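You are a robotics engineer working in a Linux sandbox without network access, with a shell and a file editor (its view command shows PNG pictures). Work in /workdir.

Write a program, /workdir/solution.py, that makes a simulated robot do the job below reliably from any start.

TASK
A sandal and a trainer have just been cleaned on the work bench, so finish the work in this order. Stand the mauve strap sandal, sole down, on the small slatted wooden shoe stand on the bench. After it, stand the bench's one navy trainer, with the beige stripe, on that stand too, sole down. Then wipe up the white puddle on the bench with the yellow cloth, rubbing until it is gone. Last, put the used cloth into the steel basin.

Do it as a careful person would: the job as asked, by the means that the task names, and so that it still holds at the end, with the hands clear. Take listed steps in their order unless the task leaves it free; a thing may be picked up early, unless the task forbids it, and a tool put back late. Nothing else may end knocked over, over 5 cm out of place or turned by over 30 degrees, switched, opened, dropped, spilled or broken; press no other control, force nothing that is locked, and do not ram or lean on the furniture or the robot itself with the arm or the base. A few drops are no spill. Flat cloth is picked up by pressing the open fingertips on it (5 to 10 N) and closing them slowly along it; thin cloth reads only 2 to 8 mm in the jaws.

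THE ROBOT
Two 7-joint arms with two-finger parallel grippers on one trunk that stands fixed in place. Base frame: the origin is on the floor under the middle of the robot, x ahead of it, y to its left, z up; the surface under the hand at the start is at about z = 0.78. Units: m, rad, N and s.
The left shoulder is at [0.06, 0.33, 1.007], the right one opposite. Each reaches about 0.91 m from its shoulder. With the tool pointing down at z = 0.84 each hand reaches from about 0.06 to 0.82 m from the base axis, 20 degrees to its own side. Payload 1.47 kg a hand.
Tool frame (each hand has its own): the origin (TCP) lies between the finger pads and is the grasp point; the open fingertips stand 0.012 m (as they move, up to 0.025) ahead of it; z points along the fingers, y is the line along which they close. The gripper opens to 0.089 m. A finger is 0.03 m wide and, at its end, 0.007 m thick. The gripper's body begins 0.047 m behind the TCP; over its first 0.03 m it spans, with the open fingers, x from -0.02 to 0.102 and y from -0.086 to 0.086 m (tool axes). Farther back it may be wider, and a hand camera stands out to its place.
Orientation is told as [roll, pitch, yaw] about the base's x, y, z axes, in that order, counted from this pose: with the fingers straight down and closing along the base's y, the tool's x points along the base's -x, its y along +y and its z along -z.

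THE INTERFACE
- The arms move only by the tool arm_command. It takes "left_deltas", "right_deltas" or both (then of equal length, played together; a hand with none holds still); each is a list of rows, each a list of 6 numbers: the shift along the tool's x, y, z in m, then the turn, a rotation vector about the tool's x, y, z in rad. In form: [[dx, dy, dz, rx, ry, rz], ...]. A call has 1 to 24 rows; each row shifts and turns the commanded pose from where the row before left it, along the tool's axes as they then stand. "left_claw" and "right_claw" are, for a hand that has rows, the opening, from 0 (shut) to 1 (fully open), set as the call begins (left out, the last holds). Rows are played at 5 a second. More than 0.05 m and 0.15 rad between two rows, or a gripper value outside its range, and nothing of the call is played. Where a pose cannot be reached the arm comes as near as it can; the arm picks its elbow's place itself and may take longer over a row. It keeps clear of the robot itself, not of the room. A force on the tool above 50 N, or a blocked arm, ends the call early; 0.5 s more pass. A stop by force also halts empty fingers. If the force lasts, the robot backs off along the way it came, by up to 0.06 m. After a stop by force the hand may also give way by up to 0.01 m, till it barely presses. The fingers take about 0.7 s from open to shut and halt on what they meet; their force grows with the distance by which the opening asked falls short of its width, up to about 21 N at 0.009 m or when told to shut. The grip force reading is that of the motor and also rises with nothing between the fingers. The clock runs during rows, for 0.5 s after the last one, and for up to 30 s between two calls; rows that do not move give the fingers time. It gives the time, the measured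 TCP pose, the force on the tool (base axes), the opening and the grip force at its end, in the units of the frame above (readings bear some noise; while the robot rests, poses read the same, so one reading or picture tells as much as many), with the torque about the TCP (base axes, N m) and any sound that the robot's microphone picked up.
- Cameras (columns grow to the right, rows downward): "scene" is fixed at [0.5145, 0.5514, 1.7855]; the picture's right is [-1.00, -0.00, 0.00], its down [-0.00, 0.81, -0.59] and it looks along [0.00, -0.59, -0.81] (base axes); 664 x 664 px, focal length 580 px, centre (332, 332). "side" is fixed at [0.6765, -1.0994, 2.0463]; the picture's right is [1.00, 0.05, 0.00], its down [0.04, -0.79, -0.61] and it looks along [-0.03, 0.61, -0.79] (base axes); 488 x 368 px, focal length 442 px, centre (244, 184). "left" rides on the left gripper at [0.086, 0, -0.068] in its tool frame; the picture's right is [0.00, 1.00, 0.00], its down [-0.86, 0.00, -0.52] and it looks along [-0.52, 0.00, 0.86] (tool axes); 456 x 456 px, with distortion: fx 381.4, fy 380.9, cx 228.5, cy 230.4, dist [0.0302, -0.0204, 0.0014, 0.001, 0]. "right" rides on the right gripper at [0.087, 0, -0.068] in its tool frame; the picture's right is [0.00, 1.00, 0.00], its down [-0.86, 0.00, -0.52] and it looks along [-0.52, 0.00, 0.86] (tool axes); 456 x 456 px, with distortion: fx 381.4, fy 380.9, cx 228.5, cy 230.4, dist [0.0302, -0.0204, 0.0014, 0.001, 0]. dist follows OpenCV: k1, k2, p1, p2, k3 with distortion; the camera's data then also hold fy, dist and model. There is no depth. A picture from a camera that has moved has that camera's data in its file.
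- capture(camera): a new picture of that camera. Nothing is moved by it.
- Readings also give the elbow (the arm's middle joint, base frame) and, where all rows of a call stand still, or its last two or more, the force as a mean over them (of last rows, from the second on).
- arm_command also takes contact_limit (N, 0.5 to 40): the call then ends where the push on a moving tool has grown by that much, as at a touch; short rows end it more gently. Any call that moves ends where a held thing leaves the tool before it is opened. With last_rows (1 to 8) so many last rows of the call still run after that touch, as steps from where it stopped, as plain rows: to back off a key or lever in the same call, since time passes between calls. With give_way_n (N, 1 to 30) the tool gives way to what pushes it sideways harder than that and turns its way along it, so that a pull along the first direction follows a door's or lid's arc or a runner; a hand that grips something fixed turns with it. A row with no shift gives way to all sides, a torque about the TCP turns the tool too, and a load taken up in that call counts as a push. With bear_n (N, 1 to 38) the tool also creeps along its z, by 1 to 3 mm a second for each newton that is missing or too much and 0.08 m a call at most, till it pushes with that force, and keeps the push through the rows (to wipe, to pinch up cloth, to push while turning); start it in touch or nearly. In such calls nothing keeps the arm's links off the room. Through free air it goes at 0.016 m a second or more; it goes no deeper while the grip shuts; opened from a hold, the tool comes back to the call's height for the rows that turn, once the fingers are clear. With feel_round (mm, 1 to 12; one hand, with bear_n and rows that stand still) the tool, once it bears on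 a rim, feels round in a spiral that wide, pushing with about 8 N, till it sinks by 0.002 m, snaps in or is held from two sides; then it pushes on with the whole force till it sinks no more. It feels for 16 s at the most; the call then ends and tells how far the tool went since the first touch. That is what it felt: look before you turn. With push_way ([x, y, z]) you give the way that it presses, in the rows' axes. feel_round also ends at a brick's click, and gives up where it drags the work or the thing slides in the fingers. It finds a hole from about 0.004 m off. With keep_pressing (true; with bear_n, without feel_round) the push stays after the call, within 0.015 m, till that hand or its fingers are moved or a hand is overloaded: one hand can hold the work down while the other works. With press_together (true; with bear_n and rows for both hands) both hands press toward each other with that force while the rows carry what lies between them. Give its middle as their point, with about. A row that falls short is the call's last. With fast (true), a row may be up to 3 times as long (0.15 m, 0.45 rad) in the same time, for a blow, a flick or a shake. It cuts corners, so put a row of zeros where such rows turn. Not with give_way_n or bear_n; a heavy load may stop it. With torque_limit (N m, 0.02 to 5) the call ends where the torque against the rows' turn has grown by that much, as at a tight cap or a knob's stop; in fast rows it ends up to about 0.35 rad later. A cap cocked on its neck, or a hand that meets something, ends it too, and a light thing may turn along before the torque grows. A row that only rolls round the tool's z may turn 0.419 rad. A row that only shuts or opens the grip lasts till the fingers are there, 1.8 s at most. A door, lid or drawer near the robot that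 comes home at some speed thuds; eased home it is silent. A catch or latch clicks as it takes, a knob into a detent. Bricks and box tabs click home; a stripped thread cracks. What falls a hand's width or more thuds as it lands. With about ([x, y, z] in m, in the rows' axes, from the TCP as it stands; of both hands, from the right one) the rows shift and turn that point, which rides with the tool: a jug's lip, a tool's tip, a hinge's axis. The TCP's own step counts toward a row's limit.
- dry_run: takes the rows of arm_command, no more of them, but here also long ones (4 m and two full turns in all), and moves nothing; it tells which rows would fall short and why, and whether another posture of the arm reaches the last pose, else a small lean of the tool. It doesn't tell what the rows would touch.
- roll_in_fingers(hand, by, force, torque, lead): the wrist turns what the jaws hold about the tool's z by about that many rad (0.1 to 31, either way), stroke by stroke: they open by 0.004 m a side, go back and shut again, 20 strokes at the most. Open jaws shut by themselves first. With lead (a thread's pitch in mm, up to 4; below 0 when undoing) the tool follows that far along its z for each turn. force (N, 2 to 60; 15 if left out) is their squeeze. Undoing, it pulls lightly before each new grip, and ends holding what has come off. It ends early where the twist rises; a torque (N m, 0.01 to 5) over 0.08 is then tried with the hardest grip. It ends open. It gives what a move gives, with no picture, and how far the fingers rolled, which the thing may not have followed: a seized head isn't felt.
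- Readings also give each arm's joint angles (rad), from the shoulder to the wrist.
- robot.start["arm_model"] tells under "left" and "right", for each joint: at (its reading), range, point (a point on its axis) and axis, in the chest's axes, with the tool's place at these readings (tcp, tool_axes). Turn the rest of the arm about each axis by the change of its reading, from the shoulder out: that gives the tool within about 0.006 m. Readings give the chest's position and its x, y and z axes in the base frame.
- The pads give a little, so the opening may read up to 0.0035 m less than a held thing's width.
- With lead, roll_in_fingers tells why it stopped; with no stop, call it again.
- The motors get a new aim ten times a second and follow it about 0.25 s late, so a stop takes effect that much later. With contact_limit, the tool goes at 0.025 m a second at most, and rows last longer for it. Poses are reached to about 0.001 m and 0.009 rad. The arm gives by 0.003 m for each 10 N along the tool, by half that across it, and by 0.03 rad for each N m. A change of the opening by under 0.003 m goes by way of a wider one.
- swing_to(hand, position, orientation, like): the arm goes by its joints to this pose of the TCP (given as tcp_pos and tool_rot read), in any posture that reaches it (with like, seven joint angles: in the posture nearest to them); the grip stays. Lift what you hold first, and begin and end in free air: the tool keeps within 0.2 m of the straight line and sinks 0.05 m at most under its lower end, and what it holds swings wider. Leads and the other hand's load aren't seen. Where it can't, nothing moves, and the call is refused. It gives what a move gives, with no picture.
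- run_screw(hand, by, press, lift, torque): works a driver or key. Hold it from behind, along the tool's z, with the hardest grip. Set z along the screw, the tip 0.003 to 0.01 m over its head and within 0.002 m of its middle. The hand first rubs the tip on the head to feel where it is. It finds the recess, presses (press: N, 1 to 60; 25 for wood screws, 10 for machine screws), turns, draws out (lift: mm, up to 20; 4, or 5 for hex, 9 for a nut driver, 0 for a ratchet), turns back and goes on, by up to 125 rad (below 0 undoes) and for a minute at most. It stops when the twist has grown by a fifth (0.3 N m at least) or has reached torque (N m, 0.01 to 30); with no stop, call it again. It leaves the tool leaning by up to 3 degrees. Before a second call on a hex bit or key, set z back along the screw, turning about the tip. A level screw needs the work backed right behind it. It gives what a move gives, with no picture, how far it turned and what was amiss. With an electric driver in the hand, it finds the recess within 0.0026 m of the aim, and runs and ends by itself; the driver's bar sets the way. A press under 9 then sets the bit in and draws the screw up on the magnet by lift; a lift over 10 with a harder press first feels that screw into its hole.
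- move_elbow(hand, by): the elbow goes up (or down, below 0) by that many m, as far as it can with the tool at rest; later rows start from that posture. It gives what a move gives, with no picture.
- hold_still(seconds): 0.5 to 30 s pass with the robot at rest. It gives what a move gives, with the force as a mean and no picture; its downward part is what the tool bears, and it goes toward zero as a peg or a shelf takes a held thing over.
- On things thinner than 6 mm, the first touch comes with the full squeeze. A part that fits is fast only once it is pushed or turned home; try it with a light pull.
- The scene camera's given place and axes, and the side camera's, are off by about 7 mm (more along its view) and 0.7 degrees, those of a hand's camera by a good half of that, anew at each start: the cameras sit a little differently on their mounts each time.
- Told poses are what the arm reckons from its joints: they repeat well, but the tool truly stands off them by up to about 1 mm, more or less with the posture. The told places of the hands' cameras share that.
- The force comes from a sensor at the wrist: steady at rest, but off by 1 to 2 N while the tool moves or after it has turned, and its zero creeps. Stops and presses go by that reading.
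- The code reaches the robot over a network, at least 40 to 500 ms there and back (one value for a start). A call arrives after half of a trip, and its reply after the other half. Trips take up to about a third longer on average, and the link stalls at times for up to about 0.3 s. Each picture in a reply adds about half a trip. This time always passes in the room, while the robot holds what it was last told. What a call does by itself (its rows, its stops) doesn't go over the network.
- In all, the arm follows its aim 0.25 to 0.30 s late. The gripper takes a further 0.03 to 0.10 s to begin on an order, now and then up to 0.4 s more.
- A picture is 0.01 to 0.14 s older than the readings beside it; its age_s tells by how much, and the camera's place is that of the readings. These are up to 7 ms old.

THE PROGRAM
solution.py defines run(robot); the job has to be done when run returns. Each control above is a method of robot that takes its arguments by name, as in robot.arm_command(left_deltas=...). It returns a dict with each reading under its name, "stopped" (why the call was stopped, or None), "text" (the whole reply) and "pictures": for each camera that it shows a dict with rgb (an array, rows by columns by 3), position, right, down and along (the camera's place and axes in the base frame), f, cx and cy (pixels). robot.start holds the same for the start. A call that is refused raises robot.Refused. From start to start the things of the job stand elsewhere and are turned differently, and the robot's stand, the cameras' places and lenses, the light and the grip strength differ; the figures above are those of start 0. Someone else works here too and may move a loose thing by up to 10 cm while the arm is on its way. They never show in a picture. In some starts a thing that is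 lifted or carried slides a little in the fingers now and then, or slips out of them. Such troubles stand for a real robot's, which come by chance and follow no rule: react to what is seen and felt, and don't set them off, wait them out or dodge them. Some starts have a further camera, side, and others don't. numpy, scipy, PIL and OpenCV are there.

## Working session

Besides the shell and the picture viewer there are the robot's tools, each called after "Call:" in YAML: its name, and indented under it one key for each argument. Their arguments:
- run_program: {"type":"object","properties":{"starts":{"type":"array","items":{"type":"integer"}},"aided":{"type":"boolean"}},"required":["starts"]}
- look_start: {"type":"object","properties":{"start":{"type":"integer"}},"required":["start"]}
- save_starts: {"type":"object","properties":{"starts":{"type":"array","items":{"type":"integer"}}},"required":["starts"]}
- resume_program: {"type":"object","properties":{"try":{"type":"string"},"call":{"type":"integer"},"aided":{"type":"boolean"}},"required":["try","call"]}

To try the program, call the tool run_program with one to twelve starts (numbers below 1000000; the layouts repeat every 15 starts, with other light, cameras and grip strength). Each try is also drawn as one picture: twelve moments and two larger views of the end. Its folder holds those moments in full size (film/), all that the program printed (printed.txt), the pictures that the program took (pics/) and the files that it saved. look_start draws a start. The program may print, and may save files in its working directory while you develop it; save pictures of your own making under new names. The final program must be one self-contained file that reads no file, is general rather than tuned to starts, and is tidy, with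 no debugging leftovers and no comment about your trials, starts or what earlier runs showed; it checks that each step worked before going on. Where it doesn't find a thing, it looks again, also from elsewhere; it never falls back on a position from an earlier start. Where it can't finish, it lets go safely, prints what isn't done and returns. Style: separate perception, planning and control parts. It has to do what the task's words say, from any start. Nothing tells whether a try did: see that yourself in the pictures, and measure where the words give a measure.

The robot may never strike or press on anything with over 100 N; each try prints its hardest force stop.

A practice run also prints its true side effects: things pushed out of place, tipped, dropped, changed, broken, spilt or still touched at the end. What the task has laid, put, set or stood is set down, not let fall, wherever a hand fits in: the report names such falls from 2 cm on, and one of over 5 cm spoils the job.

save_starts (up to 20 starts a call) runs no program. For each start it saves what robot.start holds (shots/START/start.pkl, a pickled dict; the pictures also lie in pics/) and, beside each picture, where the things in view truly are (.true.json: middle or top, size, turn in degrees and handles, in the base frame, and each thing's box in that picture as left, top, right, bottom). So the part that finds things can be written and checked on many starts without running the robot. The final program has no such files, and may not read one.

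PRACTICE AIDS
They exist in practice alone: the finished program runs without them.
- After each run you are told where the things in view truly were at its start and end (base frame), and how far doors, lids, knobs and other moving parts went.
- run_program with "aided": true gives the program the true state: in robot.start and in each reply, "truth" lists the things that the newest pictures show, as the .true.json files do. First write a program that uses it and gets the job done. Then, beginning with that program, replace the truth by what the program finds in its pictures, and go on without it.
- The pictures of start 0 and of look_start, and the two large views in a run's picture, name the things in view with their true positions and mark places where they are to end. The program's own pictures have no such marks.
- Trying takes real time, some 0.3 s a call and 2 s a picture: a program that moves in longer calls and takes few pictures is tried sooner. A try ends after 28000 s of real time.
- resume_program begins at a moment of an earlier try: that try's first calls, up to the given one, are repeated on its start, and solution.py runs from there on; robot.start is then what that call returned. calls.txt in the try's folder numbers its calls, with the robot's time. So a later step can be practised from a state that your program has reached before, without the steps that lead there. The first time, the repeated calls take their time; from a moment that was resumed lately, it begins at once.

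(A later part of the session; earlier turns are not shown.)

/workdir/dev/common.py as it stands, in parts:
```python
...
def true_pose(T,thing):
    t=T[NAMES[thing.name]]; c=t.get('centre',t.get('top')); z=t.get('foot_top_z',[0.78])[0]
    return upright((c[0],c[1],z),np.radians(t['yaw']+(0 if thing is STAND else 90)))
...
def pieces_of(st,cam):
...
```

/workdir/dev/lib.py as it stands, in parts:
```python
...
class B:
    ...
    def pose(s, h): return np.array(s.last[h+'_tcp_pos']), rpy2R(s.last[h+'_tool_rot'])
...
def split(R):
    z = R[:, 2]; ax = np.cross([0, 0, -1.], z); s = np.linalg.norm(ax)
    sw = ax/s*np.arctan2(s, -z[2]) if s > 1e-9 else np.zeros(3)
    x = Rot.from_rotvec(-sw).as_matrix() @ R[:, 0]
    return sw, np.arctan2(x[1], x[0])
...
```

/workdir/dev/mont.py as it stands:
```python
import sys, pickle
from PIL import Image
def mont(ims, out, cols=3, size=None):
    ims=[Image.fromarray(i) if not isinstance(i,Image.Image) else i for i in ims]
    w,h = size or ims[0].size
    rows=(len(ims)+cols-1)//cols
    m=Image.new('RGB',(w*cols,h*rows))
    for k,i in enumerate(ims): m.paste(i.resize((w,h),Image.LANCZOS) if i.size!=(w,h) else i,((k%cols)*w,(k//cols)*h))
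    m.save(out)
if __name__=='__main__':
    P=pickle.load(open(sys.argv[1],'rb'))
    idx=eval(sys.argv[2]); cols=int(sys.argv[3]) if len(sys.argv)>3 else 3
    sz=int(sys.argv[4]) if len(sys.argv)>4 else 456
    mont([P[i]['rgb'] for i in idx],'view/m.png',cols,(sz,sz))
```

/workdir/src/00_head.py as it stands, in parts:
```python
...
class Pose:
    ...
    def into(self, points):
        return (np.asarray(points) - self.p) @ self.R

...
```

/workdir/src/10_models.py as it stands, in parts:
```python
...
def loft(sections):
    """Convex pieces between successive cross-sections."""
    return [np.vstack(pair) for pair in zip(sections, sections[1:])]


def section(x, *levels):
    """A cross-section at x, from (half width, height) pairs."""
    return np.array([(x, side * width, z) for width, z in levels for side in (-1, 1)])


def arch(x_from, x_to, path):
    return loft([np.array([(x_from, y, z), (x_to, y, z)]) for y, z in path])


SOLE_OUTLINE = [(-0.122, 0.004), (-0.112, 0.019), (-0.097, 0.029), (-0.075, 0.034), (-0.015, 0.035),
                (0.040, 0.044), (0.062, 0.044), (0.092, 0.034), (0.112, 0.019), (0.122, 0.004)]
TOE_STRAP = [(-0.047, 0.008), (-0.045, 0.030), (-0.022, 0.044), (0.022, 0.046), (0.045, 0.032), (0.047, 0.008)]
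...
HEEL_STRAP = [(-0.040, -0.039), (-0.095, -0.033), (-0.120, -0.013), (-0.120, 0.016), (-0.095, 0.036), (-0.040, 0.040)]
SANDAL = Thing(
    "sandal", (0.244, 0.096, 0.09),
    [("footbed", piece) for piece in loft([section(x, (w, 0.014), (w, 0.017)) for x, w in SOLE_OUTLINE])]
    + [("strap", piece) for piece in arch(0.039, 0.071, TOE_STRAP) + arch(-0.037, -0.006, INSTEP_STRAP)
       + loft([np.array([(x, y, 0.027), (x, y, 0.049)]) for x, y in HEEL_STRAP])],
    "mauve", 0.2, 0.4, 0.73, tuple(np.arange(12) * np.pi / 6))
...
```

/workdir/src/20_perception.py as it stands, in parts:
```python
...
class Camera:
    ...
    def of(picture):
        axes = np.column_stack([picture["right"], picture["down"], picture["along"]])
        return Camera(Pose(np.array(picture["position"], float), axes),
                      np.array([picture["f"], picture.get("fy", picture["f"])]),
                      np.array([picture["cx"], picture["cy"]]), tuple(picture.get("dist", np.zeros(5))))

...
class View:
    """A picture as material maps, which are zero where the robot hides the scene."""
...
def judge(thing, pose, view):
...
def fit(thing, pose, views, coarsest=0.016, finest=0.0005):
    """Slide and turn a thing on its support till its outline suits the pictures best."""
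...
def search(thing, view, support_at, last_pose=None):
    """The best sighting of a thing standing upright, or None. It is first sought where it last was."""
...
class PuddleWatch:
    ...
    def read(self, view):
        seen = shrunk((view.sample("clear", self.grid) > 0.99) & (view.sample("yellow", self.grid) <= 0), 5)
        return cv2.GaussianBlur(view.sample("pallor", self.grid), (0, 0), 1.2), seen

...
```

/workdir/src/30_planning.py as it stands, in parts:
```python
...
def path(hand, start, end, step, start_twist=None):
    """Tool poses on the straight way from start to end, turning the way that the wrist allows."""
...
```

View /workdir/view/m.png

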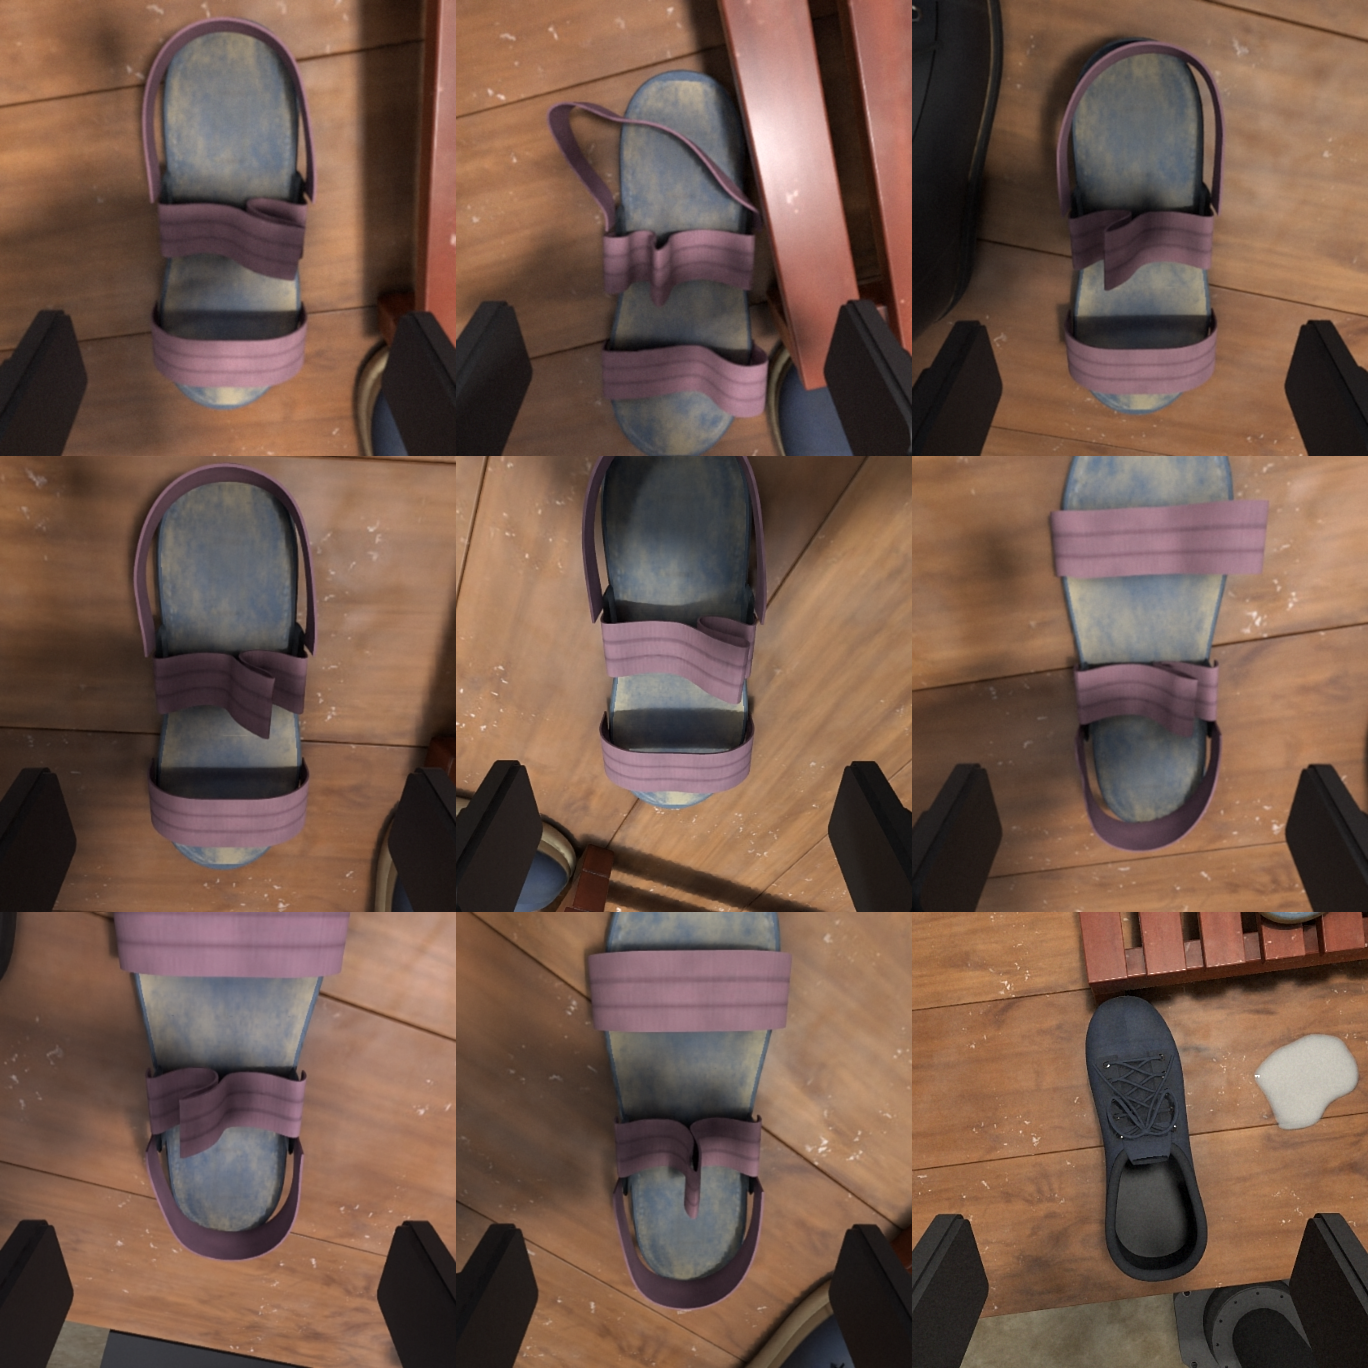

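```bash
cd /workdir; cat > dev/t_crease.py <<'E'
from common import *
def model(path):
    return replace(SANDAL,pieces=[("footbed", piece) for piece in loft([section(x, (w, 0.014), (w, 0.017)) for x, w in SOLE_OUTLINE])]
    + [("strap", piece) for piece in arch(0.039, 0.071, TOE_STRAP) + arch(-0.037, -0.006, path)
       + loft([np.array([(x, y, 0.027), (x, y, 0.049)]) for x, y in HEEL_STRAP])])
for s in (120,121,122,123,126,127,130,131):
    P=pickle.load(open(f'runs/009_start{s}/pics.pkl','rb'))
    h=[p for p in P if p['cam'] in('left','right')]
    for p in h[-2:]:
        T={t['name']:t for t in p['truth']}; tp=true_pose(T,SANDAL)
        v=View(p['rgb'],Camera.of(p),pieces_of(p['state'],p['cam']))
        out=[]
        for z in (0.036,0.042,0.048,0.054,0.06,0.066):
            m=model([(-0.037,0.024),(-0.036,z),(0.036,z),(0.037,0.024)])
            j=judge(m,fit(m,tp,[v],0.008),v); out.append(f"{j.match:.2f}{np.round(tp.into(j.pose.p)[:2]*1000).astype(int)}")
        print(s,*out)
E
python3 dev/t_crease.py
python3 - <<'E'
import re,glob
for f in sorted(glob.glob('/workdir/runs/00[5-9]*/log.txt')):
    L=open(f).read().split('\n')
    for i,l in enumerate(L):
        if 'hover trainer' in l:
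            seg=L[i+1:i+6]
            g=[k for k,x in enumerate(seg) if "_claw': 0.0" in x]
            if not g: continue
            a,b=seg[g[0]],seg[g[0]+1]
            nxt=next((x for x in L[i:] if 'set down' in x or 'INJECT' in x),'')
            print(f.split('/')[-2], re.search(r'ERR \[.*?\]',l).group(0), re.search(r'p\[.*?\] w\S+',a).group(0), re.search(r' w0\S+',b).group(0), nxt[:30])
E
```

```text
120 0.94[0 2] 0.93[0 2] 0.93[0 2] 0.93[0 2] 0.92[0 2] 0.91[0 2]
120 0.91[1 1] 0.89[0 2] 0.87[0 2] 0.85[0 2] 0.81[0 1] 0.77[0 1]
121 0.84[-2 -2] 0.83[-2 -2] 0.83[-2 -3] 0.83[-2 -3] 0.83[-2 -3] 0.82[-1 -3]
121 0.72[-6 -1] 0.73[-6 -1] 0.73[-8 -2] 0.73[-8 -2] 0.72[-10  -3] 0.71[-11  -2]
122 0.91[3 2] 0.91[3 2] 0.90[3 2] 0.90[3 2] 0.89[3 2] 0.88[3 2]
122 0.86[4 3] 0.84[4 2] 0.81[3 3] 0.78[3 3] 0.74[3 2] 0.70[3 2]
123 0.95[1 2] 0.95[1 2] 0.95[1 2] 0.94[1 2] 0.94[1 2] 0.93[1 2]
123 0.87[-2  2] 0.86[-2  1] 0.84[-1  2] 0.81[-2  2] 0.78[-2  1] 0.73[-7  0]
126 0.93[2 5] 0.92[1 5] 0.92[2 5] 0.91[2 5] 0.90[1 5] 0.89[2 6]
126 0.91[-2  1] 0.89[-3  2] 0.87[-4  2] 0.84[-7  2] 0.80[-10   1] 0.76[-13   1]
127 0.90[-1  2] 0.90[-1  2] 0.90[-1  2] 0.89[0 1] 0.89[0 2] 0.88[0 2]
127 0.89[0 1] 0.88[1 1] 0.86[1 1] 0.84[2 0] 0.81[2 0] 0.78[2 0]
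130 0.94[2 0] 0.94[2 0] 0.94[2 0] 0.94[2 2] 0.94[3 2] 0.93[3 2]
130 0.93[4 1] 0.92[5 1] 0.90[5 1] 0.87[5 2] 0.84[5 1] 0.79[5 1]
131 0.95[1 4] 0.94[1 4] 0.94[1 4] 0.94[1 4] 0.93[2 4] 0.92[2 4]
131 0.93[0 2] 0.92[0 2] 0.90[0 2] 0.87[0 2] 0.84[0 2] 0.81[0 2]
006_start12 ERR [ 2. -1.  0.] p[0.3402, 0.4093, 0.8416] w0.0779  w0.0779 [89] set down True
006_start2 ERR [ 3. -1.  0.] p[0.4424, 0.0086, 0.8402] w0.0784  w0.0784 [94] set down True
006_start6 ERR [-9. -1.  0.] p[0.3277, 0.4093, 0.8413] w0.0797  w0.0797 [109] set down True
007_start19 ERR [3. 0. 0.] p[0.4889, 0.1594, 0.8415] w0.0772  w0.0772 [103] set down True
007_start20 ERR [2. 1. 0.] p[0.5894, 0.1603, 0.8419] w0.0771  w0.0771 [106] set down True
007_start22 ERR [-3. -0.  0.] p[0.4372, 0.0099, 0.8422] w0.0781  w0.0781 [97] set down True
007_start23 ERR [ 0. -0.  0.] p[0.5897, 0.2603, 0.8433] w0.0769  w0.0769 [75] set down True
007_start24 ERR [-7. -1.  0.] p[0.4389, 0.4088, 0.8407] w0.0785  w0.0785 [86] set down True
007_start26 ERR [3. 0. 0.] p[0.4369, 0.111, 0.8415] w0.078  w0.064 [83] set down False
007_start26 ERR [5. 0. 0.] p[0.4184, 0.1121, 0.8416] w0.078  w0.0776 [111] set down True
008_start101 ERR [ 2. -1.  0.] p[0.4376, 0.1098, 0.8429] w0.078  w0.078 [91] set down True
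008_start102 ERR [ 2. -0.  0.] p[0.338, 0.4098, 0.8417] w0.078  w0.078 [83] set down True
008_start103 ERR [2. 0. 0.] p[0.3366, 0.3099, 0.8418] w0.0785  w0.0785 [83] set down True
008_start104 ERR [ 4. -0.  0.] p[0.4383, 0.11, 0.841] w0.0783  w0.0783 [106] set down True
008_start105 ERR [ 0. -1.  0.] p[0.3886, 0.1592, 0.8426] w0.078  w0.078 [96] set down True
008_start106 ERR [-11.  -1.   0.] p[0.3348, 0.408, 0.841] w0.0785  w0.0785 [80] set down True
008_start107 ERR [ 0. -1.  0.] p[0.4373, 0.0085, 0.8404] w0.0784  w0.0784 [94] set down True
008_start108 ERR [-10.  -0.   0.] p[0.387, 0.0613, 0.8418] w0.0781  w0.0781 [96] set down True
008_start109 ERR [ 3. -1.  0.] p[0.4882, 0.1586, 0.8431] w0.0776  w0.0776 [99] set down True
008_start110 ERR [0. 1. 0.] p[0.5899, 0.1614, 0.8435] w0.0769  w0.0615 [87] set down False
008_start110 ERR [-1.  1.  0.] p[0.5699, 0.1645, 0.8423] w0.0773  w0.0773 [118] set down True
008_start111 ERR [1. 0. 0.] p[0.2993, 0.5034, 0.8409] w0.078  w0.078 [92] set down True
008_start112 ERR [-2.  0.  0.] p[0.4407, 0.0094, 0.8412] w0.0785  w0.0785 [98] set down False
008_start112 ERR [-3. -1.  0.] p[0.4225, 0.0104, 0.8413] w0.0785  w0.0497 [119] set down False
008_start112 ERR [-2. -1.  0.] p[0.405, 0.0126, 0.8395] w0.0785  w0.0785 [150] set down True
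009_start124 ERR [ 4. -0.  0.] p[0.4901, 0.1597, 0.8418] w0.0775  w0.0775 [98] INJECT trainer 0.0000 [0.
009_start124 ERR [5. 0. 0.] p[0.4686, 0.16, 0.8419] w0.0779  w0.0779 [123] set down True
009_start125 ERR [-3. -2.  0.] p[0.5854, 0.1575, 0.8409] w0.0776  w0.0776 [106] INJECT trainer 0.7500 [ 
009_start125 ERR [-3. -1.  0.] p[0.7595, -0.0949, 0.9073] w0.0776  w0.0776 [131] set down True
009_start129 ERR [ 4. -1.  0.] p[0.4395, 0.4111, 0.842] w0.0776  w0.0776 [109] INJECT trainer 0.2500 [0
```

```bash
cd /workdir; for s in 124 125 129; do echo == $s; grep -v "^   " runs/009_start$s/log.txt | sed -n '/INJECT/,$p' | cut -c1-130 | head -40; done; cat dev/e2.py | head -60
```

```text
== 124
[45] INJECT sandal 0.7500 [0.747 0.141 1.018]
[46] set down False
[46] sight sandal [0.756 0.133 0.846] -180deg m0.65 k0.47 a0.90 s1.00 ERR [3. 2. 0.] 0 tilt 0
[51] sight sandal [0.756 0.135 0.846] 178deg m0.91 k0.40 a0.51 s1.00 ERR [ 3. -0.  0.] -2 tilt 0
[51] plan left hold hd 180 lean 30.0>30.0 slot [0.13  0.    0.066] 90 cost 2.83
[54] hover sandal [0.762 0.134 0.846] 178deg m0.77 k0.39 a0.65 s0.79 ERR [-3.  1.  0.] -2 tilt 0
[63] recheck shoe stand [ 0.755 -0.023  0.78 ] 90deg m0.61 k0.75 a0.97 s1.00 ERR [-2. -2.  0.] -180 tilt 0 False
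[68] set down True
[73] sight sandal [0.761 0.105 0.846] -178deg m0.90 k0.39 a0.77 s1.00 ERR [ 2. -0.  0.] -1 tilt 0
[73] sight trainer [0.491 0.162 0.78 ] -0deg m0.75 k0.66 a0.95 s1.00 ERR [-9.  2.  0.] -0 tilt 0
[84] sight trainer [0.501 0.161 0.78 ] 1deg m0.78 k0.58 a0.94 s1.00 ERR [1. 1. 0.] 1 tilt 0
[84] plan right hold hd 0 lean -10.0>-10.0 slot [-0.13   0.     0.066] -90 cost 1.51
[89] hover trainer [0.504 0.16  0.78 ] 1deg m0.85 k0.71 a0.85 s0.71 ERR [ 4. -0.  0.] 1 tilt 0
[98] INJECT trainer 0.0000 [0.474 0.16  1.01 ]
[99] set down False
[99] sight trainer [0.476 0.162 0.78 ] 2deg m0.75 k0.63 a0.98 s1.00 ERR [-6.  1.  0.] 0 tilt 0
[103] sight trainer [0.48  0.162 0.78 ] 3deg m0.78 k0.59 a0.85 s1.00 ERR [-2.  1.  0.] 1 tilt 0
[103] plan right hold hd 0 lean -10.0>-10.0 slot [-0.13   0.     0.066] -90 cost 1.51
[107] hover trainer [0.487 0.161 0.78 ] 3deg m0.85 k0.71 a0.81 s0.71 ERR [5. 0. 0.] 1 tilt 0
[120] recheck shoe stand [ 0.755 -0.027  0.78 ] 91deg m0.32 k0.41 a0.93 s0.67 ERR [ 2. -2.  0.] -179 tilt 0 False
[123] set down True
[128] sight trainer [ 0.762 -0.151  0.846] 1deg m0.82 k0.67 a0.93 s1.00 ERR [4. 1. 0.] 1 tilt 0
== 125
[43] INJECT sandal 0.0000 [0.79  0.291 1.018]
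[44] set down False
[44] sight sandal [0.779 0.296 0.78 ] -169deg m0.80 k0.47 a0.90 s1.00 ERR [ 6. -3.  0.] 0 tilt 0
[47] sight sandal [0.784 0.294 0.78 ] -171deg m0.84 k0.36 a0.84 s1.00 ERR [ 2. -0.  0.] -2 tilt 0
[47] plan left hold hd 180 lean 30.0>40.0 slot [0.15  0.015 0.066] 90 cost 8.44
[52] hover sandal [0.791 0.294 0.78 ] -170deg m0.73 k0.40 a0.87 s0.82 ERR [-5.  1.  0.] -1 tilt 0
[65] recheck shoe stand [ 0.856 -0.025  0.78 ] 91deg m0.46 k0.56 a0.97 s1.00 ERR [ 0. -1.  0.] -179 tilt 0 False
[70] set down True
[76] sight sandal [0.846 0.127 0.846] 178deg m0.87 k0.39 a0.49 s1.00 ERR [ 4. -1. -0.] 0 tilt 0
[76] sight trainer [0.598 0.164 0.78 ] 1deg m0.76 k0.62 a0.95 s1.00 ERR [-2.  4.  0.] 1 tilt 0
[87] sight trainer [0.598 0.158 0.78 ] 1deg m0.76 k0.57 a0.94 s1.00 ERR [-2. -2.  0.] 1 tilt 0
[87] plan right hold hd 0 lean -26.0>-26.0 slot [-0.15   0.015  0.066] -90 cost 3.68
[92] hover trainer [0.597 0.158 0.78 ] 1deg m0.81 k0.64 a0.88 s0.79 ERR [-3. -2.  0.] 1 tilt 0
[106] INJECT trainer 0.7500 [ 0.767 -0.096  0.956]
[107] set down False
[109] sight trainer [ 0.775 -0.092  0.846] 2deg m0.88 k0.83 a0.98 s0.63 ERR [2. 0. 0.] 1 tilt 0
[112] sight trainer [ 0.772 -0.094  0.846] 1deg m0.75 k0.56 a0.93 s1.00 ERR [-1. -1.  0.] 0 tilt 0
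[112] plan right hold hd 0 lean -26.0>-26.0 slot [-0.15   0.015  0.066] -90 cost 2.79
[117] hover trainer [ 0.77  -0.094  0.846] 2deg m0.83 k0.75 a0.86 s0.79 ERR [-3. -1.  0.] 1 tilt 0
[128] recheck shoe stand [ 0.855 -0.024  0.78 ] 90deg m0.44 k0.50 a0.95 s0.73 ERR [-1. -2.  0.] -180 tilt 0 False
[131] set down True
[135] sight trainer [ 0.84  -0.173  0.846] -1deg m0.71 k0.57 a0.93 s1.00 ERR [-1. -1. -0.] 0 tilt 0
== 129
[45] INJECT sandal 0.4000 [0.631 0.515 1.018]
[47] set down False
[47] sight sandal [0.629 0.522 0.78 ] 160deg m0.86 k0.36 a0.88 s0.79 ERR [-0.  1.  0.] 0 tilt 0
[52] sight sandal [0.63  0.524 0.78 ] 161deg m0.89 k0.37 a0.83 s1.00 ERR [-1. -1.  0.] 1 tilt 0
[52] plan left hold hd 180 lean 10.0>10.0 slot [0.15  0.    0.066] 90 cost 1.91
[58] hover sandal [0.643 0.518 0.78 ] 161deg m0.69 k0.35 a0.80 s0.89 ERR [-15.   0.   0.] 1 tilt 0
[58] sight sandal [0.629 0.523 0.78 ] 160deg m0.89 k0.32 a0.88 s0.59 ERR [-0. -0.  0.] -0 tilt 0
[62] sight sandal [0.63  0.524 0.78 ] 160deg m0.89 k0.37 a0.84 s1.00 ERR [-0. -1.  0.] 0 tilt 0
[62] plan left hold hd 180 lean -0.0>10.0 slot [0.15  0.    0.066] 90 cost 2.00
[68] hover sandal [0.647 0.516 0.78 ] 160deg m0.76 k0.33 a0.78 s0.73 ERR [-20.   0.   0.] 0 tilt 0
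[79] recheck shoe stand [0.71  0.225 0.78 ] 90deg m0.55 k0.59 a0.96 s0.53 ERR [0. 3. 0.] -180 tilt 0 False
[85] set down True
[90] sight sandal [0.727 0.376 0.846] -175deg m0.90 k0.38 a0.43 s1.00 ERR [-1. -1.  0.] -0 tilt 0
[90] sight trainer [0.456 0.41  0.78 ] 0deg m0.73 k0.59 a0.99 s1.00 ERR [6. 0. 0.] 0 tilt 0
[94] sight trainer [0.452 0.41  0.78 ] 0deg m0.80 k0.63 a0.93 s1.00 ERR [2. 0. 0.] 0 tilt 0
[94] plan left hold hd 0 lean -10.0>-10.0 slot [-0.13   0.     0.066] -90 cost 1.40
[98] hover trainer [0.454 0.409 0.78 ] 0deg m0.84 k0.70 a0.83 s0.71 ERR [ 4. -1.  0.] 0 tilt 0
[109] INJECT trainer 0.2500 [0.489 0.336 1.027]
[110] set down False
[110] sight trainer [0.481 0.32  0.78 ] -9deg m0.82 k0.70 a0.93 s0.89 ERR [  2. -20.   5.] -8 tilt 19
[112] sight trainer [0.477 0.342 0.78 ] -0deg m0.82 k0.65 a0.51 s1.00 ERR [-2.  1.  5.] 1 tilt 19
[112] plan left hold hd 0 lean -10.0>-10.0 slot [-0.13   0.     0.066] -90 cost 1.18
[115] hover trainer [0.496 0.348 0.78 ] 6deg m0.92 k0.85 a0.46 s0.64 ERR [17.  7.  5.] 7 tilt 19
[115] sight trainer [0.479 0.314 0.78 ] -3deg m0.90 k0.85 a0.83 s0.51 ERR [  0. -27.   5.] -2 tilt 19
[118] sight trainer [0.517 0.344 0.78 ] 4deg m0.87 k0.77 a0.48 s1.00 ERR [38.  4.  5.] 5 tilt 19
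[118] plan left hold hd -0 lean -20.0>-20.0 slot [-0.13   0.     0.066] -90 cost 1.86
[122] hover trainer [0.543 0.338 0.78 ] 1deg m0.96 k0.95 a0.33 s0.71 ERR [64. -2.  5.] 2 tilt 19
[122] sight trainer [0.48 0.32 0.78] -7deg m0.81 k0.70 a0.94 s0.48 ERR [  2. -21.   5.] -6 tilt 19
[124] sight trainer [0.481 0.344 0.78 ] 3deg m0.82 k0.65 a0.45 s1.00 ERR [2. 3. 5.] 4 tilt 19
[124] plan left hold hd 0 lean -10.0>-10.0 slot [-0.13   0.     0.066] -90 cost 1.15
[128] hover trainer [0.499 0.348 0.78 ] 6deg m0.92 k0.86 a0.49 s0.62 ERR [20.  7.  5.] 7 tilt 19
[131] set down False
def run(robot):
    b = B(robot); h = 'left'
    mv(b, 'right', [0.3, -0.45, 1.15])
    for name, dh, z, claw in [('arch', 0, 0.068, 1.0), ('edge', np.pi/2, 0.078, 0.7), ('arch low', 0, 0.055, 1.0)]:
        o = robot.capture(camera='scene')
        c, hd = obj(o, 'mauve sandal')
        g = c + Rz(hd) @ [-0.022, 0.002, z]
        head = hd + dh
        if abs(wrap(head - azim(h, g))) > np.pi/2 + 0.1: head += np.pi
        R = orient(head)
        print('==', name)
        mv(b, h, g + [0, 0, 0.1], R, claw); b.show(h); print(b.last['left_joint angles'])
        mv(b, h, g, R, step=0.02); b.show(h, 'down')
        b.grip(h, 0.0); b.show(h, 'shut'); b.snap('left', name)
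        rep(b.last, 'mauve sandal')
        mv(b, h, g + [0, 0, 0.1], R, step=0.015); b.show(h, 'lift'); rep(b.last, 'mauve sandal')
        b.last = robot.hold_still(seconds=1.0); b.show(h, 'still'); rep(b.last, 'mauve sandal', 'sandal instep strap')
        b.snap('left', name); b.snap('scene', name)
        mv(b, h, g + [-0.05, 0.1, 0.1], orient(head+0.8)); b.show(h, 'swing'); rep(b.last, 'mauve sandal')
        mv(b, h, g + [0, 0, 0.1], R); b.show(h, 'swing'); rep(b.last, 'mauve sandal')
        mv(b, h, g + [0, 0, 0.03], R, step=0.02); rep(b.last, 'mauve sandal')
        mv(b, h, g + [0, 0, -0.02], R, step=0.01, contact_limit=1.5); b.show(h, 'set'); rep(b.last, 'mauve sandal')
        b.grip(h, claw); rep(b.last, 'mauve sandal')
        mv(b, h, g + [0, 0, 0.12], R); rep(b.last, 'mauve sandal', 'sandal instep strap')
    b.snap('scene')
    b.save()
```

```bash
cd /workdir; python3 - <<'E'
import pickle,sys
sys.path.insert(0,'dev')
from mont import mont
P=pickle.load(open(f'runs/009_start129/pics.pkl','rb'))
print([(i,p['cam']) for i,p in enumerate(P)][-12:])
print([t for t in P[-1]['truth'] if 'trainer' in t['name']])
mont([P[i]['rgb'] for i in (-9,-8,-7,-6,-5,-4)],'view/m.png',3,(456,456))
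E
tail -12 runs/009_start129/log.txt | cut -c1-260; grep -l "tabs\|0.02)" dev/e*.py; sed -n 1,40p dev/e1.py | cut -c1-170
```

```text
[(14, 'scene'), (15, 'left'), (16, 'left'), (17, 'scene'), (18, 'left'), (19, 'left'), (20, 'scene'), (21, 'left'), (22, 'left'), (23, 'scene'), (24, 'left'), (25, 'left')]
[{'name': 'navy trainer', 'centre': [0.479, 0.341, 0.871], 'size': [0.091, 0.259, 0.113], 'yaw': -91.0, 'tilt': 19, 'foot_top_z': [0.775, 0.967]}]
[124] sight trainer [0.481 0.344 0.78 ] 3deg m0.82 k0.65 a0.45 s1.00 ERR [2. 3. 5.] 4 tilt 19
[124] plan left hold hd 0 lean -10.0>-10.0 slot [-0.13   0.     0.066] -90 cost 1.15
      127 arm_ l  p[0.4685, 0.3449, 1.0091] w0.0888 F[0.1, 0.1, 0.5] q[0.365, -0.386, -0.354, 2.325, -0.169, 1.014, 0.147]  
      128 arm_ l  p[0.4682, 0.3452, 0.9153] w0.0888 F[0.1, 0.1, -0.5] q[0.354, -0.271, -0.386, 2.51, -0.161, 0.716, 0.131]  
   pic 25 left
[128] hover trainer [0.499 0.348 0.78 ] 6deg m0.92 k0.86 a0.49 s0.62 ERR [20.  7.  5.] 7 tilt 19
      130 arm_ l  p[0.468, 0.3468, 0.8957] w0.0888 F[0.0, 0.0, -0.2] q[0.347, -0.232, -0.387, 2.541, -0.157, 0.649, 0.154]  
      131 arm_ l {'contact_limit': 5} p[0.468, 0.3468, 0.8868] w0.0888 F[0.1, -0.3, 0.0] q[0.347, -0.211, -0.391, 2.552, -0.15, 0.618, 0.147] STOP stopped in row 2 (left hand): the force on the tool changed by as much as was asked; the c 
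[131] set down False
      133 arm_ l  p[0.4676, 0.3468, 1.0108] w0.0888 F[0.6, 0.2, -0.1] q[0.328, -0.386, -0.323, 2.323, -0.162, 1.019, 0.166]  
      136 arm_ l  p[0.1753, 0.6901, 1.0871] w0.0888 F[0.1, -0.2, -0.1] q[-0.232, -0.525, -0.775, 2.019, -0.36, 1.52, 0.344]  
      138 move l {'hand': 'left', 'by': 0.022077149350616443} p[0.1756, 0.6897, 1.0869] w0.0888 F[1.0, -0.1, 0.0] q[-0.637, -0.396, -0.496, 2.033, -0.187, 1.463, 0.176]  
dev/e2.py
dev/e3.py
def run(robot):
    b = B(robot)
    print(type(robot.start['truth']), str(robot.start['truth'])[:300])
    T = things(robot.start)
    o = b.go('left', [0.40, 0.2, 1.12]); print(o['text']); print(o.keys(), list(o['pictures'].keys()))
    o = robot.capture(camera='left'); print(o['text']); print(o.keys())
    o = robot.dry_run(left_deltas=[[-0.3,0,0.2,0,0,0],[-0.3,0,0,0,0,0]]); print(o)
    c = np.array(T['mauve sandal']['centre'])
    for yaw, el, d in [(0,90,0.3),(0,55,0.3),(-0.8,50,0.3),(-1.57,45,0.3),(-1.57,90,0.3),(-0.7,70,0.3),(0.7,50,0.3),(1.4,50,0.3),(1.4,90,0.3)]:
        p, R = look_pose(c+[0,0,0.01], d, yaw, np.radians(el))
        b.go('left', p, R); b.show('left', str(np.round(p,3))); b.snap('left', 'sandal')
    c = np.array(T['navy trainer']['centre'])
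    for yaw, el, d in [(1.57,90,0.32),(1.57,50,0.32),(0.8,60,0.32),(0,65,0.32),(0,90,0.32),(-0.8,55,0.32),(-1.57,45,0.32),(-1.57,90,0.32)]:
        p, R = look_pose(c, d, yaw, np.radians(el))
        b.go('left', p, R); b.show('left', str(np.round(p,3))); b.snap('left', 'trainer')
    b.snap('scene')
    b.save()
```

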